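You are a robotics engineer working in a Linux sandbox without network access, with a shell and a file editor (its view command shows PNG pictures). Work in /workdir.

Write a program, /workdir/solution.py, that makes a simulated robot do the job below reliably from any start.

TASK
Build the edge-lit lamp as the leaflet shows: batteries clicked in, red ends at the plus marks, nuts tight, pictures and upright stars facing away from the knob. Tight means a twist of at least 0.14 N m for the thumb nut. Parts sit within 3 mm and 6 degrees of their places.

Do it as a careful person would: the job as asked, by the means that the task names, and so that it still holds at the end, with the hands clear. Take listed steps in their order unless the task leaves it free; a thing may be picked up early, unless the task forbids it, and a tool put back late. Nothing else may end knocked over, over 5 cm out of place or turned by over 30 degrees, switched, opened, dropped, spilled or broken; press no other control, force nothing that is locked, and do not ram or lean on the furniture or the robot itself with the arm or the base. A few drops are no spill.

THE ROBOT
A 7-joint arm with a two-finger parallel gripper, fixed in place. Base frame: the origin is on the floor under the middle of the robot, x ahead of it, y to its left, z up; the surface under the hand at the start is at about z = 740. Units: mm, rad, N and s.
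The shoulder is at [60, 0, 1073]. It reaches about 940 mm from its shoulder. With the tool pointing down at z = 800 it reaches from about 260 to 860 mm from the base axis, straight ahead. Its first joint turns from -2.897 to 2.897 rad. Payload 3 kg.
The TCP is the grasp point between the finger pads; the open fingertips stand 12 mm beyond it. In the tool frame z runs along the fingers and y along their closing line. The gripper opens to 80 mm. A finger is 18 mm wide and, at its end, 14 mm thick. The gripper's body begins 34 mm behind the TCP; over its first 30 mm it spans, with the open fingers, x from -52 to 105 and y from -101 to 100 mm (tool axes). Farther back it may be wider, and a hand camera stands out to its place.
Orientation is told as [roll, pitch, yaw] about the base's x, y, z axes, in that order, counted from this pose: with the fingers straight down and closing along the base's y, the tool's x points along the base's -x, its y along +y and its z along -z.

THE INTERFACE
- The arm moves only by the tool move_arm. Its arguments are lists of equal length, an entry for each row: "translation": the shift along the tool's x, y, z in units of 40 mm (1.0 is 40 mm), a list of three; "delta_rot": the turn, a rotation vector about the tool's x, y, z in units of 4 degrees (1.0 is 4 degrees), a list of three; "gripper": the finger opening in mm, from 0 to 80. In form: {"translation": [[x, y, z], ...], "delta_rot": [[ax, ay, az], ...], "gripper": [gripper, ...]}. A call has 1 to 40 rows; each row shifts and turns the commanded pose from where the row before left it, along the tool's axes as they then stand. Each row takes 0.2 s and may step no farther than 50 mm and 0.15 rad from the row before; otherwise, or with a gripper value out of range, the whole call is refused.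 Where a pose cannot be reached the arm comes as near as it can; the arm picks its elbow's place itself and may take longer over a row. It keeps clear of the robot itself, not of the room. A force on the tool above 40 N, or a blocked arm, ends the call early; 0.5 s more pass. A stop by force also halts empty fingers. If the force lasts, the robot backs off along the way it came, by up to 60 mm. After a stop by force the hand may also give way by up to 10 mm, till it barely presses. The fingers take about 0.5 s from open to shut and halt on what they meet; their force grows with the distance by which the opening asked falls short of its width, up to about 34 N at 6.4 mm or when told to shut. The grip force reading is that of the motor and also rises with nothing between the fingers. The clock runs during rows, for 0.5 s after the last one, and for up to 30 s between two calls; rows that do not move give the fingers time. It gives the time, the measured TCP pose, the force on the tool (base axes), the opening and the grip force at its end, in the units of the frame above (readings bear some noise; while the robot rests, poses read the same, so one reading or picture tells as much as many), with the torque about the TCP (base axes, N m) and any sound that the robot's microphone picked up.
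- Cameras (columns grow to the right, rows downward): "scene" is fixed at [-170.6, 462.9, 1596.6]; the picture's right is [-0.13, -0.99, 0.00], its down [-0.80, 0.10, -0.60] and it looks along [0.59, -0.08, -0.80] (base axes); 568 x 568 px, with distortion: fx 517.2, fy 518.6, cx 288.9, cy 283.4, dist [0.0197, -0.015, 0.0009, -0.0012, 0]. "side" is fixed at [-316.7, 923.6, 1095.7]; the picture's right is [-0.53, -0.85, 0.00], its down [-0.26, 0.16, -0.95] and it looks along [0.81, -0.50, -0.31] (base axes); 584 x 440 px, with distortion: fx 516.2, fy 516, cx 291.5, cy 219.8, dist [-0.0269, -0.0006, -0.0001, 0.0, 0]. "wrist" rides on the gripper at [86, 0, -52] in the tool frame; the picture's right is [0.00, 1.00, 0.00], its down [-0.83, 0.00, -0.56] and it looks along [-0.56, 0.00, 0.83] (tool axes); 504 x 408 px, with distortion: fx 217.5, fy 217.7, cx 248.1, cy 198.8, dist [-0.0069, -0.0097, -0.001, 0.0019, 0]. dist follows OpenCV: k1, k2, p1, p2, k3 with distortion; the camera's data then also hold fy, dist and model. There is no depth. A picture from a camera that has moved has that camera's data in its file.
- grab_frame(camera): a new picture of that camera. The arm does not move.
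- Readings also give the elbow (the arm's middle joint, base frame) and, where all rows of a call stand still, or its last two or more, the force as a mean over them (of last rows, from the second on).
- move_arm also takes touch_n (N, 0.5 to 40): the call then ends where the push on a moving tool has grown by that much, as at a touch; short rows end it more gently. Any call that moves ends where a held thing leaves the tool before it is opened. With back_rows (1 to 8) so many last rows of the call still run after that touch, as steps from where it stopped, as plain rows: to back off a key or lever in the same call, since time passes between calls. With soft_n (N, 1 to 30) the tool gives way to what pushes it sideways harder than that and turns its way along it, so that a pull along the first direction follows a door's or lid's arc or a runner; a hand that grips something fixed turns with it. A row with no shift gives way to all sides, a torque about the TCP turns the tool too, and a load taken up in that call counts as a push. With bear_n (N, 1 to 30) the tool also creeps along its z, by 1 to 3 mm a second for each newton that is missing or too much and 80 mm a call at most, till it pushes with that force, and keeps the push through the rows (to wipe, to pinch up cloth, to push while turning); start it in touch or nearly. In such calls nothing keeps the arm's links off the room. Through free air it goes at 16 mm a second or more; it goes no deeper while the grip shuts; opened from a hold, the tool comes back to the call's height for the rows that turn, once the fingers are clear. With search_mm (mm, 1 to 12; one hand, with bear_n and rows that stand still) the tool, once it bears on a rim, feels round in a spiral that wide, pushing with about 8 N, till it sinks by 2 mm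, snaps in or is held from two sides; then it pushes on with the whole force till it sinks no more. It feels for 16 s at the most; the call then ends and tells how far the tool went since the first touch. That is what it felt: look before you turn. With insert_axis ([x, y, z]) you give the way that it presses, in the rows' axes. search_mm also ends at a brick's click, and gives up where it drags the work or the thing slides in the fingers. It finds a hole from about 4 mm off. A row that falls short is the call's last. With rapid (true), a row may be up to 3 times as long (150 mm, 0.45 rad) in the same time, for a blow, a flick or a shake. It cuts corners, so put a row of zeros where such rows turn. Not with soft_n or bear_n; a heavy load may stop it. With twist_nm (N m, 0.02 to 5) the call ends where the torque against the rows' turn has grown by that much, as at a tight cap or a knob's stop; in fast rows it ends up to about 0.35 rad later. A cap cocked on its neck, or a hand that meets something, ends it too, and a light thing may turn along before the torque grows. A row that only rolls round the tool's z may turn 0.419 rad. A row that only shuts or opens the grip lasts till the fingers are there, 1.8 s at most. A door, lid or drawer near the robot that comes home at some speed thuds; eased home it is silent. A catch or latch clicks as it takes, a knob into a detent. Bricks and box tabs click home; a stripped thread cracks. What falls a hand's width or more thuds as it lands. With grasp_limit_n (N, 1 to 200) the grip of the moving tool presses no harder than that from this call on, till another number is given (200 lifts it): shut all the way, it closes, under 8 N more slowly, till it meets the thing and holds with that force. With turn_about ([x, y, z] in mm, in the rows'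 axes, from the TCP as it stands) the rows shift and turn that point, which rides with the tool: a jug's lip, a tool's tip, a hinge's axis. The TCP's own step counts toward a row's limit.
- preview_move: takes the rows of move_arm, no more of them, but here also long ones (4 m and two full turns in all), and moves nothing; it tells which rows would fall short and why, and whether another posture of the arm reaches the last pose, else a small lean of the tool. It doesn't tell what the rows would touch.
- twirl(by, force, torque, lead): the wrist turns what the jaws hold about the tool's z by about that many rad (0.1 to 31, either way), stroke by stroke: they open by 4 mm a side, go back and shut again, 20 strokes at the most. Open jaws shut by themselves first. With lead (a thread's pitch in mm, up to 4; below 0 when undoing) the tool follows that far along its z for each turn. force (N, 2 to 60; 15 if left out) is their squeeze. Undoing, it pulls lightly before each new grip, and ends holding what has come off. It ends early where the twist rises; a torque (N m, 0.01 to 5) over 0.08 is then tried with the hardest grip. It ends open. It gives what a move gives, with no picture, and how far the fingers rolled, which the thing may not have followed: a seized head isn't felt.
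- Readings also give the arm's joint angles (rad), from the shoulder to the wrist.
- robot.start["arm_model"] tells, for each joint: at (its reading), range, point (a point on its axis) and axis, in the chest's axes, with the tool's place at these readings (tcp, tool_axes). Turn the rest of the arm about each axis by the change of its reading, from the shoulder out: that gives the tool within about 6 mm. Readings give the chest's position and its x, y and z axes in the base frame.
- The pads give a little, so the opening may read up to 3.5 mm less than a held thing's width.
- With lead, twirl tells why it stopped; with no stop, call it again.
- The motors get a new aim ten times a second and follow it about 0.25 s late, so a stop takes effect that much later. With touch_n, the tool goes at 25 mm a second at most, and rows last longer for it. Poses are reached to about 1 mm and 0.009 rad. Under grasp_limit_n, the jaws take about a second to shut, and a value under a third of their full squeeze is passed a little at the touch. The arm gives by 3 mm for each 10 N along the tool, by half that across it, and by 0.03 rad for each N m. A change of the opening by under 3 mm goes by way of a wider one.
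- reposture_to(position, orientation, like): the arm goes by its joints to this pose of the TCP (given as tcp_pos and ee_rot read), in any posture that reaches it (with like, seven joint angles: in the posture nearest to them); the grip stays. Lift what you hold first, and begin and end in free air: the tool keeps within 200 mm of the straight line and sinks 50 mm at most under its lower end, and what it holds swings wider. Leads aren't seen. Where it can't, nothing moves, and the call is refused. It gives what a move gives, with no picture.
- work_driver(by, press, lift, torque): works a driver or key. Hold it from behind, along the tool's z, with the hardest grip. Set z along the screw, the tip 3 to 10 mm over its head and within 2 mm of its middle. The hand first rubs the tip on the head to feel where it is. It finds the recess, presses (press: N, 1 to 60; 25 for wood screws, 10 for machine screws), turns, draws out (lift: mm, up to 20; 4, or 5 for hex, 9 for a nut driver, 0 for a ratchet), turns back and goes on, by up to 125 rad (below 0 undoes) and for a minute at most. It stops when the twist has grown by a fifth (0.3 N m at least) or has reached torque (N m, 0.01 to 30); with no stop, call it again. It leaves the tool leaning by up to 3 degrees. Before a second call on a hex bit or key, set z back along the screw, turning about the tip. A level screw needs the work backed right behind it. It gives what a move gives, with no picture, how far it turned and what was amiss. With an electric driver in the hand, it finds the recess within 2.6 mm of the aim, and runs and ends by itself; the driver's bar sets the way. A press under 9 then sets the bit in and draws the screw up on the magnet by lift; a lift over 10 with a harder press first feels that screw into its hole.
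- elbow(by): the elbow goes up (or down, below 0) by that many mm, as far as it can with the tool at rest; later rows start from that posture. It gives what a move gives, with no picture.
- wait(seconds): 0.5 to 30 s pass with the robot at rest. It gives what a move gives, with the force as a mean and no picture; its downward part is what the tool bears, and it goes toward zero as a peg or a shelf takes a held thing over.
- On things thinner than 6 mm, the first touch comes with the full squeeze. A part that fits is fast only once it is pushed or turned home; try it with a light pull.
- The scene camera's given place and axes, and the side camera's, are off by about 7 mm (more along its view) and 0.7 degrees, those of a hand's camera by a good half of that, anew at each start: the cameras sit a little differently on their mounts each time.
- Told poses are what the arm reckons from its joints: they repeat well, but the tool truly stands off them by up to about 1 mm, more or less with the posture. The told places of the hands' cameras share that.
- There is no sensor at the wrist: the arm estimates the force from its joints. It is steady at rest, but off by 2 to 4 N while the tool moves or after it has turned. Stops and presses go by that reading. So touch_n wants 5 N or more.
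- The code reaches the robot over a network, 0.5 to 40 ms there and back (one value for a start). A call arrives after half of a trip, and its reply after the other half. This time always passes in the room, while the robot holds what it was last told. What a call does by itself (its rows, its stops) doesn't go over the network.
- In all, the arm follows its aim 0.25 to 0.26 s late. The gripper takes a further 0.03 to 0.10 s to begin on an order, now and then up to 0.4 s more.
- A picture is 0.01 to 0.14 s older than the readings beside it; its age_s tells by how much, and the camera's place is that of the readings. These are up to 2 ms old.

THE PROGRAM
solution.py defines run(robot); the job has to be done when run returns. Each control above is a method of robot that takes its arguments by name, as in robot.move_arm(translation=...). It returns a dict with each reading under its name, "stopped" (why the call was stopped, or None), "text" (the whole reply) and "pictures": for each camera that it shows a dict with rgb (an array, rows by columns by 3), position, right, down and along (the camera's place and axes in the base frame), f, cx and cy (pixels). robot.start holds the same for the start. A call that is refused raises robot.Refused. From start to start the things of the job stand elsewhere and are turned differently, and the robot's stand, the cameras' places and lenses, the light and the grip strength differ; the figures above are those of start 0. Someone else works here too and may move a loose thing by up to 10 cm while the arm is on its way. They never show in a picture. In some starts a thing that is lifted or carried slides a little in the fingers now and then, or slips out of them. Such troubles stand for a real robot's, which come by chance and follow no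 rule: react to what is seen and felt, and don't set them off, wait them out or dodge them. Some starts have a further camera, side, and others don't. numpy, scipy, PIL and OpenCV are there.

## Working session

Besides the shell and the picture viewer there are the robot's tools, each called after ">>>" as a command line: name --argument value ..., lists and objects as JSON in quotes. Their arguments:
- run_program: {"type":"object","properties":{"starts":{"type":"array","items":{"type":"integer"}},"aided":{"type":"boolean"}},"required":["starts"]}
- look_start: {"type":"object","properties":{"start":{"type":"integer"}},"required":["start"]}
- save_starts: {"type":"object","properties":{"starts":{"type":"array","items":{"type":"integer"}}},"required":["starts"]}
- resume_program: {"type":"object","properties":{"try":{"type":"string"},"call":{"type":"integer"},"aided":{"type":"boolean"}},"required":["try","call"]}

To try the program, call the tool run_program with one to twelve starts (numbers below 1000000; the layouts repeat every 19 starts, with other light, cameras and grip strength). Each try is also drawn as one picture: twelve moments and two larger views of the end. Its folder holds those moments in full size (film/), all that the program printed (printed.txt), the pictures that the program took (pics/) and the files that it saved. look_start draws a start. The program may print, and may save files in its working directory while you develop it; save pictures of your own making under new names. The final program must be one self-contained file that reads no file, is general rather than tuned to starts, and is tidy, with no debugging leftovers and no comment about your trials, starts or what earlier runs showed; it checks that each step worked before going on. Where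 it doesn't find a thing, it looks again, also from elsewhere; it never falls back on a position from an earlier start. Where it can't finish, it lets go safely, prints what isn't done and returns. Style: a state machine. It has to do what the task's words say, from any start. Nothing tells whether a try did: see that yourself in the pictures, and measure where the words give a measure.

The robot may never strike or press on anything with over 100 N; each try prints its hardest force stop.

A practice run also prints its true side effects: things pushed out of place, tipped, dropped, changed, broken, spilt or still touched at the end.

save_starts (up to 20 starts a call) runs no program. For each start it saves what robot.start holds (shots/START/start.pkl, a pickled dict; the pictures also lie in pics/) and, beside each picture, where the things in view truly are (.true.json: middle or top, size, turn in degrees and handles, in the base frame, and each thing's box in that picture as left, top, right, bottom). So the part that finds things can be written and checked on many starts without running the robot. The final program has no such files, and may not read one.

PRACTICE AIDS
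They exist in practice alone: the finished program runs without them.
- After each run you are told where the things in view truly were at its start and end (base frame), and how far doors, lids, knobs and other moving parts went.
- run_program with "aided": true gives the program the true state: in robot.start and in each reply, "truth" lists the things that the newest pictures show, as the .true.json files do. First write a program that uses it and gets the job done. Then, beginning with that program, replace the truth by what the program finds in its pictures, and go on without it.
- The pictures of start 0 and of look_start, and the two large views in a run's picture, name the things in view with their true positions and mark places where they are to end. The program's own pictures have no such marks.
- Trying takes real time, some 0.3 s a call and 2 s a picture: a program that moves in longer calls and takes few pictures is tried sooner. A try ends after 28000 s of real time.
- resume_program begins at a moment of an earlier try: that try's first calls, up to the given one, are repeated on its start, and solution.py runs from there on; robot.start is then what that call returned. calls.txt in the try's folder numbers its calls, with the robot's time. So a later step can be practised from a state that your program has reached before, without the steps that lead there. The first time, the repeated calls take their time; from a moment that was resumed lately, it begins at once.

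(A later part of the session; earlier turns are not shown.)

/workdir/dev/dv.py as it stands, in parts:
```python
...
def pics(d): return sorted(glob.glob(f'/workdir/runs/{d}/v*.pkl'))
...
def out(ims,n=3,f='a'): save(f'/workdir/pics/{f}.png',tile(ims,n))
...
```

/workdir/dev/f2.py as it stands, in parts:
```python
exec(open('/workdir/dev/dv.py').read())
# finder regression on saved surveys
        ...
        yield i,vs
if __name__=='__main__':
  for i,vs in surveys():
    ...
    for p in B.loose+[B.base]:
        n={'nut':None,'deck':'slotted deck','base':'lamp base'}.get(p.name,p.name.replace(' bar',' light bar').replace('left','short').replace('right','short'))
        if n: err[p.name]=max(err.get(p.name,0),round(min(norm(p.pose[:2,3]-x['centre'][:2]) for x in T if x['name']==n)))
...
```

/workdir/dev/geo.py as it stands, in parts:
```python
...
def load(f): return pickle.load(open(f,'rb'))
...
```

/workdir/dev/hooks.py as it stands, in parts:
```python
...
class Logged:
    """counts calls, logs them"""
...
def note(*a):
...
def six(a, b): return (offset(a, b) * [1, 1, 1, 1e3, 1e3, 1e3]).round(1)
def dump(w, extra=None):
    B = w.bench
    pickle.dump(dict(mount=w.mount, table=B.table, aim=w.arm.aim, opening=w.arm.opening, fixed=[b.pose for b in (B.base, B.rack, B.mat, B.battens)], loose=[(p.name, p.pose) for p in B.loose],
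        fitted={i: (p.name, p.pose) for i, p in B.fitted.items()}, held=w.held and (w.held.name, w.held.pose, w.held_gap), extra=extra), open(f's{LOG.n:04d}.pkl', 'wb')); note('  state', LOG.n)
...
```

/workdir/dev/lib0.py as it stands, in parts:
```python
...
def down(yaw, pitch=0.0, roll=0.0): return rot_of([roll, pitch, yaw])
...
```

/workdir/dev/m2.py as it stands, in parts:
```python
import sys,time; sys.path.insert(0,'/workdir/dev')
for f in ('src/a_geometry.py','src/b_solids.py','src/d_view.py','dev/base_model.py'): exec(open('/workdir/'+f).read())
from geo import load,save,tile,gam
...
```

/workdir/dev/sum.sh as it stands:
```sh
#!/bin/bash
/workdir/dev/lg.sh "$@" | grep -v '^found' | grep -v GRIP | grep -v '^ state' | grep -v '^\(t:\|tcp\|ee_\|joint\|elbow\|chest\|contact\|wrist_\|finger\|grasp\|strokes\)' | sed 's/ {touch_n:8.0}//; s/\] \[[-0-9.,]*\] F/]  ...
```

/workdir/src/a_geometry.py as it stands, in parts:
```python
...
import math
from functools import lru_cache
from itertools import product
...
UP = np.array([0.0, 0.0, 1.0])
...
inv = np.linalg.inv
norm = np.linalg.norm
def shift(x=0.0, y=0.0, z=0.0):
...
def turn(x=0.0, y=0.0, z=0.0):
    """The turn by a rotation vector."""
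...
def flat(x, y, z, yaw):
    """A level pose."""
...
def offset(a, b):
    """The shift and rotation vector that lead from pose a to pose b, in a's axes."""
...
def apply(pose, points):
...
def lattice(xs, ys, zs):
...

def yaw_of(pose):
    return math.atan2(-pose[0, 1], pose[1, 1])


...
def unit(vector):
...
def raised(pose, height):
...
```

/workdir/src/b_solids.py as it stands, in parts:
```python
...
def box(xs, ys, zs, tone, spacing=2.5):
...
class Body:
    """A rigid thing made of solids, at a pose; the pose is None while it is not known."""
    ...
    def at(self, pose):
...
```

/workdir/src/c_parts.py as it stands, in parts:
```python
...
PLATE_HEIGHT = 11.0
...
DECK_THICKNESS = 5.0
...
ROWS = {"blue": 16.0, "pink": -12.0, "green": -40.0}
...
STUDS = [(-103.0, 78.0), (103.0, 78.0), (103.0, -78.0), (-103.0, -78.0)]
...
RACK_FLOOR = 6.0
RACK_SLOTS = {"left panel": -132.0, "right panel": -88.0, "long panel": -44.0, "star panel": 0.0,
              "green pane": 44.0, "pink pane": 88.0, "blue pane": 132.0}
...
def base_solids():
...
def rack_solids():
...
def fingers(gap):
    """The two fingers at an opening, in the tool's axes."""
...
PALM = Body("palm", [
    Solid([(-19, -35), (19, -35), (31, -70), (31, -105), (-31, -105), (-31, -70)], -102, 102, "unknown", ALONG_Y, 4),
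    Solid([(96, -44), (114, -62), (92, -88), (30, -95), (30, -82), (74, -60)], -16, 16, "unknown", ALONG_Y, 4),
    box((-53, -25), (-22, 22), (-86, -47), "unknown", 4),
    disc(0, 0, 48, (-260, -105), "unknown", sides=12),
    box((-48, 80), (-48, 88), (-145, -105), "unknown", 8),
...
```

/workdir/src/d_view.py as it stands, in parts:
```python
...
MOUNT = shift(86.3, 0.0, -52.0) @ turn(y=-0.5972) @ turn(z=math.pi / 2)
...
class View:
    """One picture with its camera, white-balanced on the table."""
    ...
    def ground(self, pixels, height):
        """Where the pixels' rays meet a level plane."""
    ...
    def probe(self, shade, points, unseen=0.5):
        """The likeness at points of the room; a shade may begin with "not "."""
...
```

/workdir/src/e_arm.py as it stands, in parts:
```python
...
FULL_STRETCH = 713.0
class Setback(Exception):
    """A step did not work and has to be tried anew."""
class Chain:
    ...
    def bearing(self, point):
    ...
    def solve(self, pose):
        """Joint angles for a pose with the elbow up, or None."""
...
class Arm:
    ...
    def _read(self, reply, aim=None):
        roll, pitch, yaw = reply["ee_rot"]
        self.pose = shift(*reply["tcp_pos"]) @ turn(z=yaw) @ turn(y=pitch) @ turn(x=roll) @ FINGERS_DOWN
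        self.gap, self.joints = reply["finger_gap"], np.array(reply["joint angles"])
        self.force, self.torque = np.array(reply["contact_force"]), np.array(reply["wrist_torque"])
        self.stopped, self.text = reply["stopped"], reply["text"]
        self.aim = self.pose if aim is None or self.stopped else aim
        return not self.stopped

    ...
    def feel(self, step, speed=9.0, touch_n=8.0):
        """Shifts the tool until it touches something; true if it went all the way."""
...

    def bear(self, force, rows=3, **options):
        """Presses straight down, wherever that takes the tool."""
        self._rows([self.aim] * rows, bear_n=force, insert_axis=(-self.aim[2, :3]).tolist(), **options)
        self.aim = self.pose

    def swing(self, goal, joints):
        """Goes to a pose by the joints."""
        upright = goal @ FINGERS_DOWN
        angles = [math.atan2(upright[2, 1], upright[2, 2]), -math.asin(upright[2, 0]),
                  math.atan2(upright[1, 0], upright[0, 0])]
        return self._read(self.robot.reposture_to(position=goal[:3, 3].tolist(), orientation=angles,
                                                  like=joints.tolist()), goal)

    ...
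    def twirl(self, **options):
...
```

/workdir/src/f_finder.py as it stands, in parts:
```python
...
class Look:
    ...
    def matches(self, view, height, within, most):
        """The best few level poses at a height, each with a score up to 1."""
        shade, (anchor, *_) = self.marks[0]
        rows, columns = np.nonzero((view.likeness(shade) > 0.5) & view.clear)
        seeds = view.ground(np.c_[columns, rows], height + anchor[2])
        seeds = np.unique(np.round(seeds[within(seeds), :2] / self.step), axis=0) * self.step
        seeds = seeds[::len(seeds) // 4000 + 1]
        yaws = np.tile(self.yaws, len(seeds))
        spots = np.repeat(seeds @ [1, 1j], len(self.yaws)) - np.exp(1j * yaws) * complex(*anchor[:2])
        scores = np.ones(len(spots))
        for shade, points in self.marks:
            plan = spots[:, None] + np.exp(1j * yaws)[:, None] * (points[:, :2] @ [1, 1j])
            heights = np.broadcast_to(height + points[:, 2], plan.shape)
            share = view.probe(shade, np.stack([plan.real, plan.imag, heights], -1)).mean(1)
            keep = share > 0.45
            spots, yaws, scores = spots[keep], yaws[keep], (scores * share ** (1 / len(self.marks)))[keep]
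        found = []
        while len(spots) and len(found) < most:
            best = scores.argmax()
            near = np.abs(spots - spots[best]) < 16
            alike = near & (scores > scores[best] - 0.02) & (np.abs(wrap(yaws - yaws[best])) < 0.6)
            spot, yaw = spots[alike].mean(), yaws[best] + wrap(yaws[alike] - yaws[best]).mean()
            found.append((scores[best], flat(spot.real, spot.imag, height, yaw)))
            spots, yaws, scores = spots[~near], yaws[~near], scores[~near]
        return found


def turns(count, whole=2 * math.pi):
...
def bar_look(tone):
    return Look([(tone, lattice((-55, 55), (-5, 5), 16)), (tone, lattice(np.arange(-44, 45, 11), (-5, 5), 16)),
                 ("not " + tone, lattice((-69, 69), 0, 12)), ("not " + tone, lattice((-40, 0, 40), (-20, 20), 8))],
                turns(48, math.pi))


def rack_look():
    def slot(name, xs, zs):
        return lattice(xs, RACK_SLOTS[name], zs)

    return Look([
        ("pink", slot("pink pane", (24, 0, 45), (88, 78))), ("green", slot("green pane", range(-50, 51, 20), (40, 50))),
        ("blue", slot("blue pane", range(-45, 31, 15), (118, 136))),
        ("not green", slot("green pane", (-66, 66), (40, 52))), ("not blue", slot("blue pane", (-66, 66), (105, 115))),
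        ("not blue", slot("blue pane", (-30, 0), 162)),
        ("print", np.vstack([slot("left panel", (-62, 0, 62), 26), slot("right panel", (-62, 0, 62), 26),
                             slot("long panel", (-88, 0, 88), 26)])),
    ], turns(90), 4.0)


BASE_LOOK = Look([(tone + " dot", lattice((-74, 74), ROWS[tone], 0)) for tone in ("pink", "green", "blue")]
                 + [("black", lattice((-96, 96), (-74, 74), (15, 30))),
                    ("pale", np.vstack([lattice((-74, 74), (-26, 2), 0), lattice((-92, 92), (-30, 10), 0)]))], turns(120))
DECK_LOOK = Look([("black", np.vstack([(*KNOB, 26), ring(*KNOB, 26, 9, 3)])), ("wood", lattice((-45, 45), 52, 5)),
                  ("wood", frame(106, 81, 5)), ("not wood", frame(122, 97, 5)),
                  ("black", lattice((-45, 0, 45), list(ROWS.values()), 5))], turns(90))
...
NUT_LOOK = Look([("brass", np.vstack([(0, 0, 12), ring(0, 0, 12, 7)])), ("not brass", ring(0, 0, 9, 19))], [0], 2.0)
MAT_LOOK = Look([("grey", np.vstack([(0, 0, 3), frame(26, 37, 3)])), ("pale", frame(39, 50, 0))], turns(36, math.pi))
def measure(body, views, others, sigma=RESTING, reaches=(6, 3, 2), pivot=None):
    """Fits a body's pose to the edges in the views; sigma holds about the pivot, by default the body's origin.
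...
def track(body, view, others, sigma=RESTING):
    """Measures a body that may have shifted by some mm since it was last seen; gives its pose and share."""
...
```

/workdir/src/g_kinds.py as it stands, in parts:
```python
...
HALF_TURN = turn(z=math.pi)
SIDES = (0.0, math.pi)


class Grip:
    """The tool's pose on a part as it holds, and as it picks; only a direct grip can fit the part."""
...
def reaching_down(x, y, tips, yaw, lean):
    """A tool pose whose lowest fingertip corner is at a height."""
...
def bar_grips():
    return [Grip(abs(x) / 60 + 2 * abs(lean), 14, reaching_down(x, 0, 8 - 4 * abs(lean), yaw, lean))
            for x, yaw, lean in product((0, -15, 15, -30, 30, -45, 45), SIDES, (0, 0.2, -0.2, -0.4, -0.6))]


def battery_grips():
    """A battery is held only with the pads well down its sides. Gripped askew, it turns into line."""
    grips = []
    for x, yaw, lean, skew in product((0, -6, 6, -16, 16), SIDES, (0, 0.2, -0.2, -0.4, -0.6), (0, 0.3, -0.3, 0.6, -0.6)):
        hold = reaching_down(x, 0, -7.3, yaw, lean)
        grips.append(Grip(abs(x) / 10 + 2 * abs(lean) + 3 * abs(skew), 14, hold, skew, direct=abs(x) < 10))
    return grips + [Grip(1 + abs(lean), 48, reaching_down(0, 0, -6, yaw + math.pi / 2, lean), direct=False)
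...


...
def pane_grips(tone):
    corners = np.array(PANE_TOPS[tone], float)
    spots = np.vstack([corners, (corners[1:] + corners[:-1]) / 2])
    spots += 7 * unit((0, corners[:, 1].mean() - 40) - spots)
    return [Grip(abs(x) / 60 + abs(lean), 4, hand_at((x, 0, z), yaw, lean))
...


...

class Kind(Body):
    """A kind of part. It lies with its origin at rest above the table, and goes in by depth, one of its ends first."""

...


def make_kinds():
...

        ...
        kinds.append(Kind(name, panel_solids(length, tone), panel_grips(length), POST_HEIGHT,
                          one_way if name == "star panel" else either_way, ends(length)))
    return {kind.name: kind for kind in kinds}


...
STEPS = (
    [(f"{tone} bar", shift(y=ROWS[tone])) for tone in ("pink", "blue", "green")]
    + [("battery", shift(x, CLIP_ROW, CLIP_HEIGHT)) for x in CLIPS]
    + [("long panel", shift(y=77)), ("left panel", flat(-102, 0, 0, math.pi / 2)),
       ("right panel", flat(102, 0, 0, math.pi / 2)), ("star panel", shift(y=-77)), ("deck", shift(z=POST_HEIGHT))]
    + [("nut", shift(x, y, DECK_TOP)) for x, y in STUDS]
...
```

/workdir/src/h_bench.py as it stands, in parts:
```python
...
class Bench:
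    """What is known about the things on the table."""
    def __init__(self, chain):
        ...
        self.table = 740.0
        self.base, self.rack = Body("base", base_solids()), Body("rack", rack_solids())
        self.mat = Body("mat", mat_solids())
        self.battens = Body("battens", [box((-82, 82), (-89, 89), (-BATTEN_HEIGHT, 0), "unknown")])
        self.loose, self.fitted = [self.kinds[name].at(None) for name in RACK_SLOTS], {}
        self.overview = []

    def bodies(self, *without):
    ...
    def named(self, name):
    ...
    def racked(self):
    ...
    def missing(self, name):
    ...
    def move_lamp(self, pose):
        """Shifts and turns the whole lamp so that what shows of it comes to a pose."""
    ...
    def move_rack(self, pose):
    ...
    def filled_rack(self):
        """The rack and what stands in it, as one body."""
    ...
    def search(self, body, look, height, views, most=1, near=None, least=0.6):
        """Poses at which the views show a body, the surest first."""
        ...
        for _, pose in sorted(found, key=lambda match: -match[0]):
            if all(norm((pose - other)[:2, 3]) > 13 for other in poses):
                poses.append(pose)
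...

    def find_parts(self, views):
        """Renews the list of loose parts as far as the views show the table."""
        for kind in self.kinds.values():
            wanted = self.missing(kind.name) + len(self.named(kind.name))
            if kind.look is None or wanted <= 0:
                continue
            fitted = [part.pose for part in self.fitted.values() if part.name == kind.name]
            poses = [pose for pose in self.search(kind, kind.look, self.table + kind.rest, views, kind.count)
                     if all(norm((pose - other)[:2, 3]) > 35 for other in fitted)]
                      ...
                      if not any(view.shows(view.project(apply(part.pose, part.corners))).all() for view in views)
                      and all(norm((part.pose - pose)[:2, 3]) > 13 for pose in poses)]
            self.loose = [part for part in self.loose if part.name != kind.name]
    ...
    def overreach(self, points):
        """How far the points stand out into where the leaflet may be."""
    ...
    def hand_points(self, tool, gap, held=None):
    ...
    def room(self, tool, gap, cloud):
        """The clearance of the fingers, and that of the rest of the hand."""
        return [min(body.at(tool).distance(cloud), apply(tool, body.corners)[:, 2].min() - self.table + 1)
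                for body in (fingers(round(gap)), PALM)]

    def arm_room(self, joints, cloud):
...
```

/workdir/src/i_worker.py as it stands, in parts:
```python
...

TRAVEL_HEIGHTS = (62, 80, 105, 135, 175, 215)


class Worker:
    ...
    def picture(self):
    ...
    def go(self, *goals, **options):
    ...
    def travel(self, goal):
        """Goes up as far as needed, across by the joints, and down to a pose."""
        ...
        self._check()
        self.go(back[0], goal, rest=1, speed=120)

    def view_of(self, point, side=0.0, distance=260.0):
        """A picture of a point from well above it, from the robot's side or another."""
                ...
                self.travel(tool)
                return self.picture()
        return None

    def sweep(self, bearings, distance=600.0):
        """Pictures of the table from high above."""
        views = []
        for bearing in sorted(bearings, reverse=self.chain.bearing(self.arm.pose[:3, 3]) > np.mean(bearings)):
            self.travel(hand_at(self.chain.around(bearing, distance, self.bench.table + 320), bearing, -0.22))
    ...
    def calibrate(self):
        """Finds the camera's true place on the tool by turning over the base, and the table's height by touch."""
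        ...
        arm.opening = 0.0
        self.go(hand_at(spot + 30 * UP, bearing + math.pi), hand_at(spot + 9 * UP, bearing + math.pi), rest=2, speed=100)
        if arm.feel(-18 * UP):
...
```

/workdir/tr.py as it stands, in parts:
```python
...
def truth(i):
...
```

View /workdir/runs/011_start11/film.png

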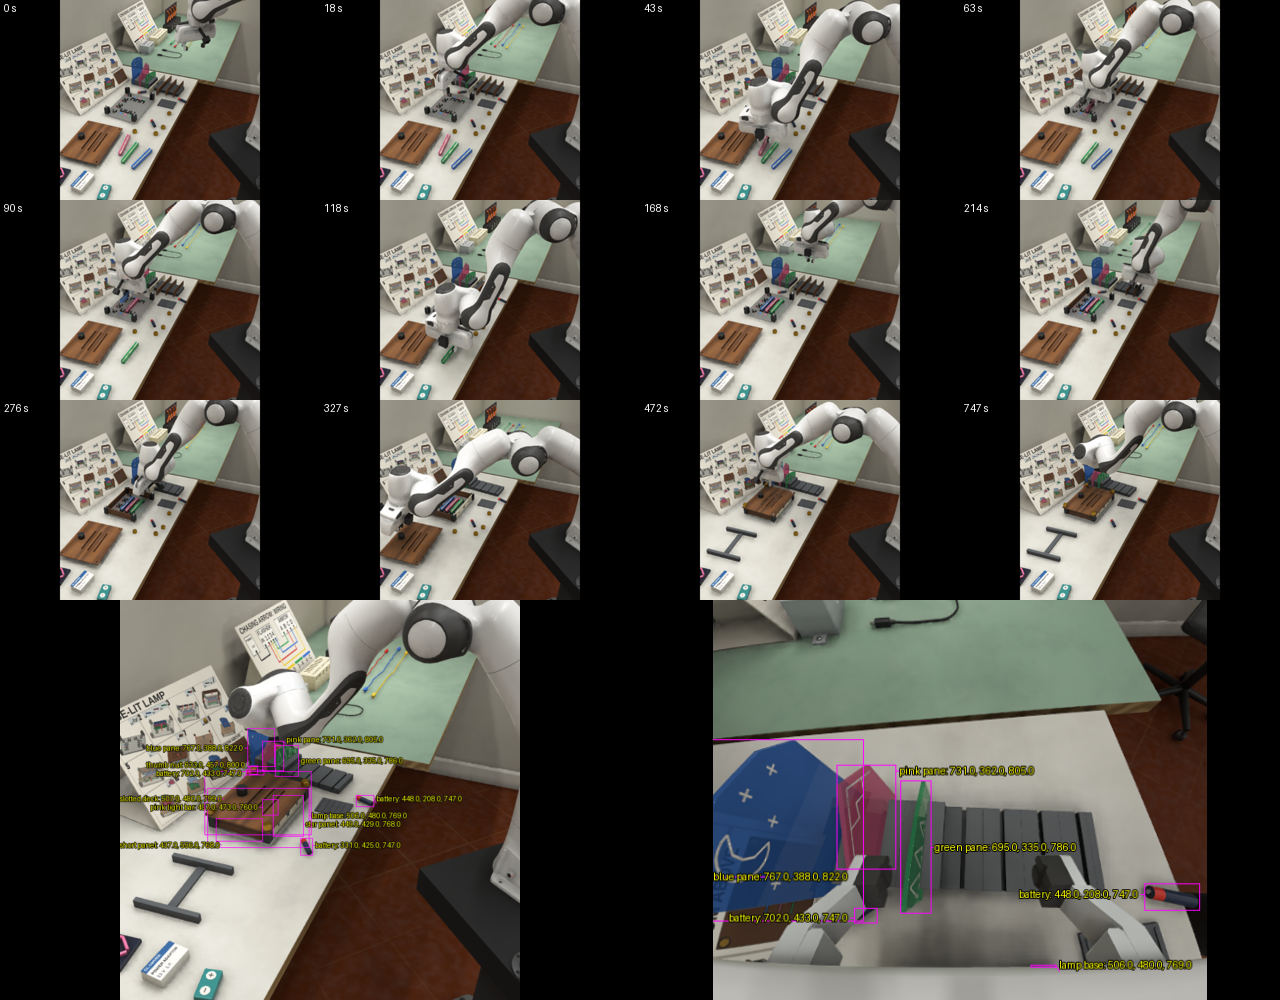

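```bash
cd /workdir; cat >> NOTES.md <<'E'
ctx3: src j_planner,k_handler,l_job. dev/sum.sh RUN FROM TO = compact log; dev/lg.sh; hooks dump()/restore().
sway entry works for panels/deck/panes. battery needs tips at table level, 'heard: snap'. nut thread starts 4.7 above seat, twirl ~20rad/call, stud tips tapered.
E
python - <<'E'
def sub(f,*pairs):
    s=open(f).read()
    for a,b in pairs:
        assert a in s,(f,a)
        s=s.replace(a,b)
    open(f,'w').write(s)
sub('src/a_geometry.py',("from functools import","from enum import Enum, auto\nfrom functools import"),
("def yaw_of(pose):",'''def in_plan(points):
    """Points seen from above, as complex numbers."""
    return np.asarray(points)[..., :2] @ [1, 1j]


def yaw_of(pose):'''))
sub('src/e_arm.py',('self.stopped, self.text = reply["stopped"], reply["text"]','self.stopped, self.heard = reply["stopped"], str(reply.get("heard"))'),
("        self.force, self.torque = np.array(reply[\"contact_force\"]), np.array(reply[\"wrist_torque\"])\n",""))
s=open('src/e_arm.py').read(); a=s.index("    def bear("); b=s.index("    def swing("); open('src/e_arm.py','w').write(s[:a]+s[b:])
sub('src/f_finder.py',("np.repeat(seeds @ [1, 1j],","np.repeat(in_plan(seeds),"),("(points[:, :2] @ [1, 1j])","in_plan(points)"),
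('''("not " + tone, lattice((-40, 0, 40), (-20, 20), 8))],''','''("not " + tone, lattice((-40, 0, 40), (-20, 20), 8)),
                 ("pale", lattice((-70, -35, 0, 35, 70), (-28, 28), 0))],'''))
sub('src/g_kinds.py',("reaching_down(x, 0, 8 - 4 * abs(lean), yaw, lean))\n            for x, yaw, lean in product((0, -15, 15, -30, 30, -45, 45), SIDES, (0, 0.2, -0.2, -0.4, -0.6))]",
"reaching_down(x, 0, 4 + 3 * (abs(x) > 30), yaw, lean), skew)\n            for x, yaw, lean, skew in product((0, -14, 14, -28, 28, -48, 48), SIDES, (0, 0.2, -0.2, -0.4, -0.62), SKEWS)]"),
("Grip(abs(x) / 60 + 2 * abs(lean), 14, ","Grip(abs(x) / 60 + 2 * abs(lean) + 8 * abs(skew), 14, "),
("(0, 0.3, -0.3, 0.6, -0.6)):","SKEWS):"),("SIDES = (0.0, math.pi)\n","SIDES = (0.0, math.pi)\nSKEWS = (0.0, 0.3, -0.3, 0.6, -0.6)\n"),
("    spots += 7 * unit(","    spots += 10 * unit("),
("class Kind(Body):",'''def post_grips():
    return [Grip(2 * abs(lean), 20, reaching_down(math.copysign(100, x), math.copysign(75, y), 13, yaw, lean))
            for (x, y), yaw, lean in product(STUDS, turns(4), (0, -0.25))]


def pushes(y, tips, gap, leans):
    """Places for the fingers side by side across a thing's y, leaning along it."""
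    return [Grip(abs(lean - leans[0]), gap, reaching_down(0, y, tips, side * math.pi / 2, side * lean))
            for side, lean in product((1, -1), leans)]


BEHIND_GREEN_PANE = [grip for y, tips in product((62, 67), (48, 58)) for grip in pushes(y, tips, 30, (0.2, 0.35, 0.5))]
BEFORE_RACK_STEP = pushes(6, 15, 50, (0.0, 0.15, 0.3))
BEYOND_DECK_SLOT = pushes(ROWS["green"] + 3, DECK_THICKNESS - 3, 0, (0.65,))[1:]


class Kind(Body):'''))
sub('src/h_bench.py',('Body("base", base_solids()), Body("rack", rack_solids())','Kind("base", base_solids(), post_grips(), 0, ()), Body("rack", rack_solids())'),
("box((-82, 82), (-89, 89),","box((-80, 80), (-96, 96),"),("        self.overview = []\n",""),
("> 13 for other in poses","> 16 for other in poses"),("> 13 for pose in poses","> 16 for pose in poses"),
('''    def find_parts(self, views):
        """Renews the list of loose parts as far as the views show the table."""
        for kind in self.kinds.values():
            wanted = self.missing(kind.name) + len(self.named(kind.name))
            if kind.look is None or wanted <= 0:
''','''    def find_parts(self, views, only_missing=False):
        """Renews the list of loose parts as far as the views show the table."""
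        for kind in self.kinds.values():
            wanted = self.missing(kind.name) + len(self.named(kind.name))
            if kind.look is None or wanted <= 0 or only_missing and not self.missing(kind.name):
'''),
("self.table + kind.rest, views, kind.count)","self.table + kind.rest, views, kind.count + 1)"),
('''        return [min(body.at(tool).distance(cloud), apply(tool, body.corners)[:, 2].min() - self.table + 1)
                for body in (fingers(round(gap)), PALM)]
''','''        return (fingers(round(gap)).at(tool).distance(cloud),
                min(PALM.at(tool).distance(cloud), apply(tool, PALM.corners)[:, 2].min() - self.table))
'''))
sub('src/i_worker.py',("        self.go(back[0], goal, rest=1, speed=120)","        if norm((back[0] - back[1])[:3, 3]) > 2:\n            self.go(back[0], speed=80)\n        self.go(goal, rest=1, speed=SAFE_DESCENT)"),
("TRAVEL_HEIGHTS = (62, 80, 105, 135, 175, 215)\n","TRAVEL_HEIGHTS = (62, 80, 105, 135, 175, 215)\nSAFE_DESCENT = 55.0\n"),
("    def sweep(self, bearings, distance=600.0):","    def sweep(self, bearings, distance):"),
("        views = []\n        for bearing in sorted","        views, self.arm.opening = [], 0.0\n        for bearing in sorted"),
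("rest=2, speed=100)","rest=2, speed=SAFE_DESCENT)"))
E
cat > src/j_planner.py <<'E'


# ---------------------------------------------------------------------------- choosing grips

HOVER = 45.0


class Plan:
    """A part, the grip to take it with, and the pose that it is to get."""

    def __init__(self, part, grip, opening, goal, cost):
        self.part, self.grip, self.opening, self.goal, self.cost = part, grip, opening, goal, cost


def strain(bench, tool, gap, cloud, least, leeway=35.0):
    """How awkward it is to come straight down to a tool pose; infinite where that can't be done."""
    chain, poses = bench.chain, [raised(tool, height) for height in (0, 12, 28, HOVER)]
    slack = FULL_STRETCH - max(map(chain.stretch, poses))
    if slack < 0 or bench.overreach(bench.hand_points(tool, gap)) > leeway:
        return math.inf
    near = cloud[norm(cloud - tool[:3, 3], axis=1) < 330]
    finger_room, palm_room = np.min([bench.room(pose, gap, near) for pose in poses], 0)
    joints = chain.solve(tool) if finger_room > least and palm_room > 2 else None
    arm_room = -1 if joints is None else bench.arm_room(joints, cloud)
    if arm_room < 0:
        return math.inf
    return sum(2 * max(0.0, 1 - room / ample) ** 2
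               for room, ample in ((finger_room, 3), (palm_room, 12), (arm_room, 20), (slack, 12)))


def pick_strain(bench, part, grip, cloud):
    """The strain of a pick, and the opening to come down with."""
    tool, points = part.pose @ grip.pick, apply(part.pose, part.points)
    if PALM.at(tool).distance(points) < 4:
        return math.inf, None
    for spare, extra in ((14, 0.0), (9, 0.3), (5, 1.0)):
        cost = strain(bench, tool, grip.span + spare, cloud, 0.8, max(35.0, bench.overreach(points)))
        if cost < math.inf:
            return cost + extra, grip.span + spare
    return math.inf, None


def best_plan(bench, parts, goals, direct=True):
    """The easiest way to bring one of the parts to one of the goals, or None."""
    best = None
    for part in parts:
        cloud = bench.cloud(part, *[bench.battens] * (part.name == "deck"))
        for grip in part.grips:
            if best and grip.cost >= best.cost - 0.1:
                break
            cost, opening = pick_strain(bench, part, grip, cloud) if grip.direct or not direct else (math.inf, None)
            for goal in goals:
                if grip.cost + cost < (best.cost - 0.1 if best else math.inf):
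                    total = grip.cost + cost + strain(bench, goal @ grip.hold, grip.width, cloud, -1.5)
                    if total < (best.cost if best else math.inf):
                        best = Plan(part, grip, opening, goal, total)
    return best


def best_push(bench, body, grips):
    """The easiest of the places from which the fingers can push a body."""
    cloud = bench.cloud(body, bench.battens) if body.name == "deck" else bench.cloud()
    costs = [grip.cost + strain(bench, body.pose @ grip.hold, grip.width, cloud, 1.5) for grip in grips]
    if min(costs) == math.inf:
        raise Setback(f"the {body.name} can't be reached")
    return grips[np.argmin(costs)]


# ---------------------------------------------------------------------------- choosing places

CELL = 5.0
STUD_REACH = 788.0
TWIRL_RADIUS, TWIRL_HEIGHT = 120.0, 95.0


class Floor:
    """A plan of the table, with the cells that show something other than the table or a known thing."""

    def __init__(self, bench, views):
        self.bench = bench
        self.corner = in_plan(bench.base.pose[:3, 3]) - (700 + 700j)
        steps = np.arange(0, 1400, CELL)
        self.spots = self.corner + steps + 1j * steps[:, None]
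        points = np.stack([self.spots.real, self.spots.imag, np.full(self.spots.shape, bench.table)], -1)
        bare = np.max([view.probe("table", points, unseen=0.0) for view in views], 0) > 0.5
        self.strange = np.zeros(bare.shape, np.uint8)
        strange = ~bare & (self.clearance(bench.bodies()) > 25)
        self.strange = cv2.morphologyEx(strange.astype(np.uint8), cv2.MORPH_OPEN, np.ones((2, 2), np.uint8))

    def _cells(self, spots):
        cells = (spots - self.corner) / CELL
        return np.clip(np.rint(np.stack([cells.real, cells.imag], -1)), 0, len(self.spots) - 1).astype(np.int32)

    def clearance(self, bodies):
        """Each cell's distance from the bodies and from anything strange."""
        taken = self.strange.copy()
        for body in bodies:
            cv2.fillConvexPoly(taken, cv2.convexHull(self._cells(in_plan(apply(body.pose, body.corners)))), 1)
        return CELL * cv2.distanceTransform(1 - taken, cv2.DIST_L2, 5)

    def read(self, plan, spots):
        cells = self._cells(spots)
        return plan[cells[..., 1], cells[..., 0]]

    def margins(self, spots, yaws):
        """For places of the base: by how much the hand can reach all studs and twirl there clear of the panes."""
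        bench = self.bench
        studs = spots[:, None] + np.exp(1j * yaws)[:, None] * in_plan(STUDS)
        cloud = bench.cloud()
        tall = in_plan(cloud[cloud[:, 2] > bench.table + TWIRL_HEIGHT])
        room = np.full(studs.shape, np.inf)
        for spot in np.unique(np.round(tall / 4)) * 4:
            room = np.minimum(room, np.abs(studs - spot))
        return np.minimum(STUD_REACH - np.abs(studs - in_plan(bench.chain.shoulder)), room - TWIRL_RADIUS).min(1)

    def base_is_placed(self):
        pose = self.bench.base.pose
        return self.margins(in_plan([pose[:3, 3]]), np.array([yaw_of(pose)]))[0] >= 0

    def base_way(self):
        """Poses along which the base can slide to a good place, and the loose parts that are in its way."""
        bench, start = self.bench, self.bench.base.pose
        moves = lattice(np.arange(-240, 241, 10), np.arange(-240, 241, 10), np.arange(-0.8, 0.81, 0.1))
        origin, heading = in_plan(start[:3, 3]), yaw_of(start)
        margins = self.margins(origin + in_plan(moves), heading + moves[:, 2])
        moves, margins = moves[margins > 7], margins[margins > 7]
        shares = np.linspace(0, 1, 7)
        spots = origin + in_plan(moves)[:, None] * shares
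        headings = np.exp(1j * (heading + moves[:, 2:] * shares))
        small = [part for part in bench.loose if part.look and part.name != "deck"]
        outline = in_plan(np.vstack([lattice((-110, 110), np.linspace(-85, 85, 10), 0),
                                     lattice(np.linspace(-110, 110, 12), (-85, 85), 0)]))
        rooms = self.read(self.clearance(bench.bodies(bench.base, *small)),
                          spots[..., None] + headings[..., None] * outline).min(2)
        blocks = np.zeros((len(small), len(moves)), bool)
        for row, part in zip(blocks, small):
            local = (in_plan(apply(part.pose, part.points[::12])) - spots[..., None]) / headings[..., None]
            apart = np.maximum(np.abs(local.real) - 110, np.abs(local.imag) - 85).min(2)
            row[:] = (apart[:, 1:].min(1) < np.minimum(8, apart[:, 0])) | (apart[:, -1] < 22)
        costs = (np.abs(in_plan(moves)) / 100 + 1.5 * np.abs(moves[:, 2]) + blocks.sum(0) - np.minimum(margins, 25) / 40
                 - np.minimum(rooms[:, -1], 25) / 20 + np.where(rooms.min(1) < np.minimum(10, rooms[:, 0]), np.inf, 0))
        if not np.isfinite(costs).any():
            raise Setback("there is no place within reach for the base")
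        best = costs.argmin()
        way = [flat(spot.real, spot.imag, start[2, 3], np.angle(way)) for spot, way in zip(spots[best], headings[best])]
        return way, [part for part, row in zip(small, blocks) if row[best]]

    def parking(self, part, shunned=()):
        """Poses for a part on bare table within easy reach, clear of the base at the shunned poses too."""
        bench = self.bench
        plan = self.clearance(bench.bodies(part) + [bench.base.at(pose) for pose in shunned])
        tall = self.clearance([bench.base.at(pose) for pose in (bench.base.pose, *shunned)] + [bench.rack])
        distances = np.abs(self.spots - in_plan(bench.chain.shoulder))
        spots = self.spots[(distances > 400) & (distances < 740) & (plan > 20)]
        ease = (np.minimum(self.read(tall, spots), 70) / 4 - np.abs(spots - in_plan(bench.base.pose[:3, 3])) / 60)
        poses = []
        for yaw in turns(4, math.pi):
            outline = spots[:, None] + np.exp(1j * yaw) * in_plan(part.points[::12])
            room = self.read(plan, outline).min(1, initial=np.inf)
            if len(spots) and room.max() > 15:
                spot = spots[np.argmax(np.minimum(room, 35) + ease - 100 * (room <= 15))]
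                poses += [flat(spot.real, spot.imag, bench.table + part.rest, yaw + side) for side in SIDES]
        return poses
E
cat > src/k_handler.py <<'E'


# ---------------------------------------------------------------------------- handling parts

STANDING = np.array([5, 5, 0.3, 0.001, 0.001, 0.04])
FIRMLY_HELD = np.array([2.0, 0.25, 0.6, 0.004, 0.01, 0.004])
SLID = np.array([6.0, 0.25, 6.0, 0.004, 0.2, 0.004])
SEATED = np.array([0.6, 0.6, 4.0, 0.01, 0.04, 0.005])
THREAD_LENGTH, THREAD_PITCH, NUT_TORQUE = 4.7, 0.8, 0.22


class Handler(Worker):
    """Takes parts up and puts them into their places."""

    def sight(self, body, view):
        """Renews a body's pose, or that of what it stands in; false if the view doesn't show it there."""
        bench = self.bench
        if body is bench.rack or body.name in RACK_SLOTS:
            pose, share = track(bench.filled_rack(), view, bench.bodies(bench.rack, *bench.racked()), STANDING)
            note(' rack', six(bench.rack.pose, pose), round(share, 2))
            if share > 0.6:
                bench.move_rack(flat(*pose[:2, 3], bench.table + RACK_FLOOR, yaw_of(pose)))
        elif body is bench.base:
            held = [self.held.at(view.tool @ self.held.pose)] if self.held else []
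            pose, share = track(bench.lamp(), view, bench.bodies(bench.lamp()) + held, STANDING)
            note(' lamp', six(bench.lamp().pose, pose), round(share, 2))
            if share > 0.6:
                bench.move_lamp(pose)
        else:
            pose, share = track(body, view, bench.bodies(body))
            note(' part', six(body.pose, pose), round(share, 2))
            if share > 0.6:
                body.pose = flat(*pose[:3, 3], yaw_of(body.pose if body.name == "nut" else pose))
        return share > 0.6

    def look_at_lamp(self):
        """Finds the lamp anew from above, and gives the picture."""
        bench = self.bench
        for side, distance in ((0.0, 230.0), (0.9, 300.0), (-0.9, 300.0)):
            lamp = bench.lamp()
            view = self.view_of(lamp.pose[:3, 3] + 30 * UP, side, distance)
            if self.sight(bench.base, view):
                return view
            look = BASE_LOOK if lamp is bench.base else DECK_LOOK
            for pose in bench.search(lamp, look, lamp.pose[2, 3], [view], near=lamp.pose[:3, 3]):
                bench.move_lamp(pose)
                return view
        raise Setback("the lamp was not found")

    def look_at_rack(self):
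        bench = self.bench
        view = self.view_of(bench.rack.pose[:3, 3] + 50 * UP, distance=300.0)
        if not self.sight(bench.rack, view):
            raise Setback("the rack is not where it was")

    def sight_held(self, view):
        """Measures how the part sits in the fingers; it may have slid."""
        held, others = self.held.at(view.tool @ self.held.pose), self.bench.bodies()
        pose, share, _ = measure(held, [view], others, FIRMLY_HELD, (6, 3, 2), view.tool)
        note(' held', six(view.tool, pose @ inv(self.held.pose)), round(share, 2))
        if share < 0.85:
            slid, slid_share, _ = measure(held, [view], others, SLID, (16, 10, 6, 3, 2), view.tool)
            note(' slid', six(view.tool, slid @ inv(self.held.pose)), round(slid_share, 2))
            pose = slid if slid_share > max(0.6, share + 0.2) else pose
        self.held.pose = inv(view.tool) @ pose

    def come_down(self, body, grip, opening):
        """Brings the open fingers down to their place at a body, after a close look; gives that place."""
        arm, tool = self.arm, body.pose @ grip.pick
        tops = [apply(part.pose, part.corners)[:, 2].max() for part in self.bench.racked()
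                if body is self.bench.rack or body.name in RACK_SLOTS]
        hover = raised(tool, max(HOVER, max(tops, default=0) + 20 - tool[2, 3]))
        self.travel(hover)
        if not self.sight(body, self.picture()):
            raise Setback(f"the {body.name} is not where it was")
        tool, arm.opening = body.pose @ grip.pick, opening
        self.go(raised(tool, hover[2, 3] - tool[2, 3]), raised(tool, 22), speed=SAFE_DESCENT, rest=1)
        if not arm.feel(-22 * UP, speed=18) and arm.pose[2, 3] > tool[2, 3] + 4:
            arm.feel((tool[2, 3] - arm.aim[2, 3]) * UP)
            if arm.pose[2, 3] > tool[2, 3] + 4:
                raise Setback(f"the fingers met something on the way down to the {body.name}")
        return tool

    def grasp(self, plan):
        tool = self.come_down(plan.part, plan.grip, plan.opening)
        self.arm.grip(0)
        if not max(1.5, plan.grip.width - 4) < self.arm.gap < plan.grip.width + 1.5:
            raise Setback(f"the {plan.part.name} was not gripped")
        return tool

    def take(self, plan):
        arm, tool = self.arm, self.grasp(plan)
        self.held = plan.part.at(shift(*offset(arm.pose, tool)[:3] * [1, 0, 1]) @ inv(plan.grip.hold))
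        self.held_gap = arm.gap
        self.bench.loose.remove(plan.part)
        self.go(raised(arm.aim, 35), speed=40)

    def slide_base(self, plan, way):
        self.grasp(plan)
        hold = inv(self.bench.base.pose) @ self.arm.aim
        self.go(*[pose @ hold for pose in way[1:]], speed=30, rest=1)
        self.bench.move_lamp(way[-1])
        self.let_go()

    def push(self, body, grips, distance):
        """Pushes a body along its own y with the sides of the fingers."""
        grip = best_push(self.bench, body, grips)
        self.come_down(body, grip, grip.width)
        way = body.pose[:3, 1] * np.sign(distance)
        if body is self.bench.rack:
            self.arm.feel(way * self._free_way(body, way), speed=25, touch_n=15)
        self.go(shift(*way * abs(distance)) @ self.arm.aim, speed=25, rest=1)
        self.go(shift(*3 * UP - 3 * way) @ self.arm.aim, raised(self.arm.aim, 40), speed=50)
        return shift(*way * abs(distance)) @ body.pose

    def _free_way(self, body, way):
        """How far the fingers can go before they meet the rack or what stands in it."""
        rack, hand = self.bench.filled_rack(), apply(self.arm.pose, fingers(round(self.arm.gap)).points)
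        return next((step for step in range(1, 25) if rack.distance(hand + step * way) < 0.5), 25)

    def _tool_for(self, seat):
        return self.bench.base.pose @ seat @ inv(self.held.pose)

    def align(self, seat):
        """Brings the held part over its seat in the lamp, by what the camera shows of both."""
        height = self.held.depth + 9
        self.travel(raised(self._tool_for(seat), height))
        for _ in range(3):
            view = self.picture()
            if not self.sight(self.bench.base, view):
                raise Setback("the lamp is not where it was")
            self.sight_held(view)
            hover = raised(self._tool_for(seat), height)
            if norm(offset(self.arm.aim, hover) * [1, 1, 1, 100, 100, 100]) < 2.5:
                return
            self.go(hover, rest=1, speed=50)

    def _roomy_side(self, seat):
        """A small shift that keeps the fingers off a close neighbour on the way down."""
        tool, cloud = self._tool_for(seat), self.bench.cloud()
        sides = [side * tool[:3, 1] for side in (0, -0.9, 0.9)]
        return max(sides, key=lambda side: min(2.5, self.bench.room(shift(*side) @ tool, self.arm.gap, cloud)[0]))

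    def _end_first(self, seat):
        """Tool poses that sway the held part's far end into its opening, and then its near end."""
        part, tool = self.held, inv(self.held.pose)
        lead = max(part.ends, key=lambda end: norm(end - tool[:3, 3]))
        along, length = unit(lead), 2 * norm(lead)
        across, swing = np.cross(UP, along), 1.6 + 0.008 * tool[2, 3]
        slide = 0.0 if part.name == "deck" else 1 + 0.005 * tool[2, 3]

        def pose(height, tilt, inward, aside=0.0, veer=0.0):
            spot = lead + (part.depth + height) * UP - inward * slide * along + aside * across
            return (self.bench.base.pose @ seat @ shift(*spot) @ turn(*(tilt * across + veer * UP) / length)
                    @ shift(*-lead) @ tool)

        sway, side = swing * np.array([1, 1, 0, -1, -1, 0] * 4), shift(*self._roomy_side(seat))
        return ([side @ pose(height, 5, 2) for height in (8, 8, 6, 4, 2.5, 2.5)]
                + [pose(height, 5, 2, aside=aside) for height, aside in zip(np.linspace(2.5, -3.5, len(sway)), sway)]
                + [pose(-3.5, 5, -0.8)] * 2
                + [pose(-3.5, tilt, -0.8, veer=veer) for tilt, veer in zip(np.linspace(5, 0, len(sway)), sway)]
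                + [pose(-3.5, 0, 0)] * 2)

    def _circling(self, seat):
        """Tool poses that circle the held nut down onto its stud."""
        tool, heights = self._tool_for(seat), self.held.depth + np.linspace(2, -2.5, 24)
        return [shift(1.3 * math.cos(k), 1.3 * math.sin(k), height) @ tool for k, height in enumerate(heights)] + [
            raised(tool, heights[-1])]

    def lower(self, seat):
        """Lowers the held part into its seat; false if it stopped short or didn't click."""
        arm, tool, name = self.arm, self._tool_for(seat), self.held.name
        if name == "battery":
            self.go(raised(tool, self.held.depth + 5), speed=40, rest=1)
            arm.feel(-(self.held.depth + 9) * UP, touch_n=24)
            note(' short', round(arm.pose[2, 3] - tool[2, 3], 1), arm.heard)
            return "snap" in arm.heard
        self.go(*(self._circling(seat) if name == "nut" else self._end_first(seat)), speed=40)
        note(' entered', six(arm.aim, arm.pose))
        bottom = tool[2, 3] + (THREAD_LENGTH if name == "nut" else 0)
        for _ in range(2):
            arm.feel((bottom - 2.5 - arm.aim[2, 3]) * UP)
            note(' short', round(arm.pose[2, 3] - bottom, 1))
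            if arm.pose[2, 3] < bottom + 1.8:
                return True
        return False

    def tighten(self):
        """Turns the nut between the fingers until its twist holds; false if it never does."""
        self.held = None
        for _ in range(4):
            self.arm.twirl(by=31, force=15, torque=NUT_TORQUE, lead=THREAD_PITCH)
            if self.arm.stopped:
                return True
        return False

    def put_down(self, goal):
        """Sets the held part on the table."""
        part = self.held
        self.travel(raised(goal @ inv(part.pose), 16))
        self.arm.feel(-19 * UP, speed=12, touch_n=6)
        self.let_go()
        self.bench.loose.append(part.at(goal))

    def let_go(self):
        arm, cloud = self.arm, self.bench.cloud(self.bench.base if self.held is None else None)
        self.held = None
        arm.grip(next((arm.gap + spare for spare in (12, 8, 5)
                       if self.bench.room(arm.pose, arm.gap + spare, cloud)[0] > 1), arm.gap + 3.2))
        self.go(raised(arm.aim, 30), speed=50)

    def shows_seated(self, part, view):
        pose, share, _ = measure(part, [view], self.bench.bodies(part), SEATED, (4, 2))
        note(' SEATED', part.name, six(part.pose, pose), round(share, 2))
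        return share > 0.45 and abs(pose[2, 3] - part.pose[2, 3]) < 4.5
E
cat > src/l_job.py <<'E'


# ---------------------------------------------------------------------------- the job

# Rounds of pictures: the distance from the shoulder, and bearings from where the fixed camera looks.
SURVEY_ROUNDS = ((600, (-0.33, 0.1, 0.53)), (470, (-0.35, 0.0, 0.35, 0.7)), (730, (-0.25, 0.0, 0.3, 0.7)))
MOST_SETBACKS = 7
PANE_REACH = 770.0


class State(Enum):
    SURVEY = auto()
    CHOOSE = auto()
    PLACE_BASE = auto()
    PULL_RACK = auto()
    PULL_DECK = auto()
    PICK = auto()
    PARK = auto()
    FIT = auto()
    TIGHTEN = auto()
    VERIFY = auto()
    RECOVER = auto()
    RETURN_RACK = auto()
    FINISH = auto()
    GIVE_UP = auto()


class Job:
    """The state machine. Each state is a method that does its work and names the next state."""

    def __init__(self, robot):
        self.hand, self.refused = Handler(robot), robot.Refused
        self.bench, self.floor = self.hand.bench, None
        self.plan, self.seat, self.rack_home = None, None, None
        self.setbacks = 0

    @property
    def step(self):
        """The first of the leaflet's steps that isn't done, or None."""
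        return next((step for step in range(len(STEPS)) if step not in self.bench.fitted), None)

    def run(self, state=State.SURVEY):
        while state:
            try:
                note('STATE', state.name); state is State.CHOOSE and dump(self)
                state = getattr(self, state.name.lower())()
            except (Setback, self.refused) as trouble:
                print(f"{state.name}: {trouble}"); note('SETBACK', trouble)
                self.setbacks += 1
                if state is State.GIVE_UP:
                    return
                state = State.RECOVER if self.setbacks <= MOST_SETBACKS else State.GIVE_UP

    def survey(self):
        hand, bench, views = self.hand, self.bench, []
        scene = View(hand.arm.picture("scene"))
        middle = hand.chain.bearing(scene.ground(scene.centre, bench.table)[0])
        for distance, bearings in SURVEY_ROUNDS:
            first = not views
            views += hand.sweep(middle + np.array(bearings), distance)
            if self.floor is None and not self._find_stations(views):
                continue
            bench.find_parts(views, only_missing=not first)
            self.floor = Floor(bench, views)
            note('found', [(p.name, p.pose[:3, 3].round().tolist()) for p in bench.loose], bench.table, six(MOUNT, hand.mount))
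            if not any(bench.missing(name) for name in bench.kinds):
                break
        if self.floor is None or self.step is not None and not bench.named(STEPS[self.step][0]):
            raise Setback("not everything was found")
        return State.CHOOSE

    def _find_stations(self, views):
        """Finds the base, the rack and the mat, and calibrates the camera on the base."""
        hand, bench = self.hand, self.bench
        bases = bench.search(bench.base, BASE_LOOK, bench.table + PLATE_HEIGHT, views)
        racks = bench.search(bench.filled_rack(), rack_look(), bench.table + RACK_FLOOR, views)
        if not (bases and racks):
            return False
        bench.base.pose = bases[0]
        bench.move_rack(racks[0])
        hand.calibrate()
        for view in views:
            view.pose = view.tool @ hand.mount
        racks = bench.search(bench.filled_rack(), rack_look(), bench.table + RACK_FLOOR, views) or racks
        bench.move_rack(racks[0])
        self.rack_home = racks[0]
        bench.mat.pose = next(iter(bench.search(bench.mat, MAT_LOOK, bench.table, views, least=0.66)), None)
        return True

    def choose(self):
        bench = self.bench
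        if self.step is None:
            return State.RETURN_RACK
        name, seat = STEPS[self.step]
        parts = bench.named(name)
        if not parts:
            return State.SURVEY
        if not bench.fitted and not self.floor.base_is_placed():
            return State.PLACE_BASE
        self.plan = best_plan(bench, parts, [bench.base.pose @ seat @ flip for flip in parts[0].flips])
        if self.plan:
            self.seat = inv(bench.base.pose) @ self.plan.goal
            return State.PICK
        if name in RACK_SLOTS:
            return State.PULL_RACK
        return State.PULL_DECK if name == "deck" else self._fetch(parts)

    def _fetch(self, parts, shunned=()):
        """Plans to put one of the parts where it is out of the way and easy to take."""
        plans = [best_plan(self.bench, [part], self.floor.parking(part, shunned), direct=False) for part in parts]
        self.plan, self.seat = min(filter(None, plans), key=lambda plan: plan.cost, default=None), None
        if self.plan is None:
            raise Setback(f"the {parts[0].name} can't be reached")
        return State.PICK

    def place_base(self):
        way, blocking = self.floor.base_way()
        note(' base way', six(way[0], way[-1]), [p.name for p in blocking])
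        if blocking:
            return self._fetch(blocking, way)
        plan = best_plan(self.bench, [self.bench.base], way[-1:])
        if plan is None:
            raise Setback("no post of the base can be reached")
        self.hand.slide_base(plan, way)
        self.hand.look_at_lamp()
        if not self.floor.base_is_placed():
            raise Setback("the base did not follow the hand")
        return State.CHOOSE

    def pull_rack(self):
        bench = self.bench
        plane = RACK_SLOTS["blue pane"] - apply(inv(bench.rack.pose), self.hand.chain.shoulder)[1]
        distance = max(25.0, plane - PANE_REACH)
        if distance + norm((bench.rack.pose - self.rack_home)[:2, 3]) > 150 or not bench.named("green pane"):
            raise Setback(f"the {STEPS[self.step][0]} can't be reached")
        bench.move_rack(self.hand.push(bench.rack, BEHIND_GREEN_PANE, -distance))
        self.hand.look_at_rack()
        return State.CHOOSE

    def pull_deck(self):
        deck = self.bench.named("deck")[0]
        if norm((deck.pose - self.bench.battens.pose)[:2, 3]) > 40:
            raise Setback("the deck can't be reached")
        deck.pose = self.hand.push(deck, BEYOND_DECK_SLOT, -35)
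        self.bench.find_parts([self.hand.view_of(deck.pose[:3, 3], distance=320.0)])
        note(' deck at', six(self.bench.battens.pose, self.bench.named("deck")[0].pose))
        return State.CHOOSE

    def pick(self):
        g = self.plan.grip; note('STEP', self.step, self.plan.part.name, 'PARK' * (self.seat is None), 'cost', round(self.plan.cost, 1), 'grip', g.hold[:3, 3].round(), g.hold[:3, 2], round(g.hold[0, 0], 1), 'skew', round(offset(g.hold, g.pick)[5], 1))
        self.hand.take(self.plan)
        return State.PARK if self.seat is None else State.FIT

    def park(self):
        self.hand.put_down(self.plan.goal)
        return State.CHOOSE

    def fit(self):
        self.hand.align(self.seat)
        if not self.hand.lower(self.seat):
            raise Setback(f"the {self.plan.part.name} did not go in")
        return State.TIGHTEN if self.plan.part.name == "nut" else State.VERIFY

    def tighten(self):
        if not self.hand.tighten():
            raise Setback("the nut did not get tight")
        return State.VERIFY

    def verify(self):
        bench, step = self.bench, self.step
        self.hand.let_go()
        part = bench.fitted[step] = self.plan.part.at(bench.base.pose @ self.seat)
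        if not self.hand.shows_seated(part, self.hand.look_at_lamp()):
            del bench.fitted[step]
            raise Setback(f"the {part.name} does not sit in its place")
        self.setbacks = 0
        return State.CHOOSE

    def recover(self):
        hand, bench = self.hand, self.bench
        if hand.held:
            hand.go(raised(hand.arm.aim, hand.held.depth + 10), speed=40)
            if self.seat is None:
                return State.PARK
            return State.FIT
        hand.let_go()
        if self.floor is None or self.plan is None:
            return State.SURVEY
        bench.find_parts([hand.view_of(self.plan.part.pose[:3, 3], distance=300.0)])
        return State.CHOOSE

    def return_rack(self):
        bench = self.bench
        distance = -apply(inv(self.rack_home), bench.rack.pose[:3, 3])[1]
        if distance > 20:
            bench.move_rack(self.hand.push(bench.rack, BEFORE_RACK_STEP, distance))
            self.hand.look_at_rack()
        return State.FINISH

    def finish(self):
        self.hand.look_at_lamp()
        print("The lamp is built.")

    def give_up(self):
        print("Not done:", ", ".join(name for step, (name, _) in enumerate(STEPS) if step not in self.bench.fitted))
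        if self.hand.held:
            self.hand.put_down(self.floor.parking(self.hand.held)[0])
        self.hand.go(raised(self.hand.arm.aim, 60), speed=60)


def run(robot):
    Job(robot).run()
E
python - <<'E'
s=open('/workdir/src/i_worker.py').read()
s=s.replace("                return self.picture()\n        return None\n",'                return self.picture()\n        raise Setback("there is no place to look from")\n')
open('/workdir/src/i_worker.py','w').write(s)
s=open('/workdir/dev/hooks.py').read()
s=s[:s.index("def dump(")]+'''def dump(job):
    w = job.hand; B = w.bench; F = job.floor
    pickle.dump(dict(mount=w.mount, table=B.table, aim=w.arm.aim, opening=w.arm.opening, fixed=[b.pose for b in (B.base, B.rack, B.mat, B.battens)], loose=[(p.name, p.pose) for p in B.loose],
        fitted={i: (p.name, p.pose) for i, p in B.fitted.items()}, floor=(F.corner, F.strange), home=job.rack_home), open(f's{LOG.n:04d}.pkl', 'wb')); note('  state', LOG.n)
def restore_bench(B, s):
    B.table = s['table']; B.base.pose, B.rack.pose, B.mat.pose, B.battens.pose = s['fixed']; B.loose = [B.kinds[n].at(p) for n, p in s['loose']]; B.fitted = {i: B.kinds[n].at(p) for i, (n, p) in s['fitted'].items()}
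    F = Floor.__new__(Floor); F.bench = B; F.corner, F.strange = s['floor']; st = np.arange(0, 1400, CELL); F.spots = F.corner + st + 1j * st[:, None]; return F
def restore(job, f):
    s = pickle.load(open(f, 'rb')); w = job.hand; w.mount, w.arm.aim, w.arm.opening, job.rack_home = s['mount'], s['aim'], s['opening'], s['home']; job.floor = restore_bench(job.bench, s)
def run(robot):
    global LOG
    LOG = Logged(robot); job = Job(LOG)
    import glob
    if robot.start['t'] > 0:
        for f in sorted(glob.glob('/workdir/runs/*/s0*.pkl'), reverse=True):
            if norm(pickle.load(open(f, 'rb'))['aim'][:3, 3] - robot.start['tcp_pos']) < 2.2 and f' t{robot.start["t"]} ' in open(f[:-9] + 'log.txt').read():
                LOG.n = int(f[-8:-4]); restore(job, f); note('restored', f); return job.run(State.CHOOSE)
        raise SystemExit('no state')
    job.run()
'''
open('/workdir/dev/hooks.py','w').write(s)
s=open('/workdir/dev/dv.py').read()
s+='''def note(*a): pass
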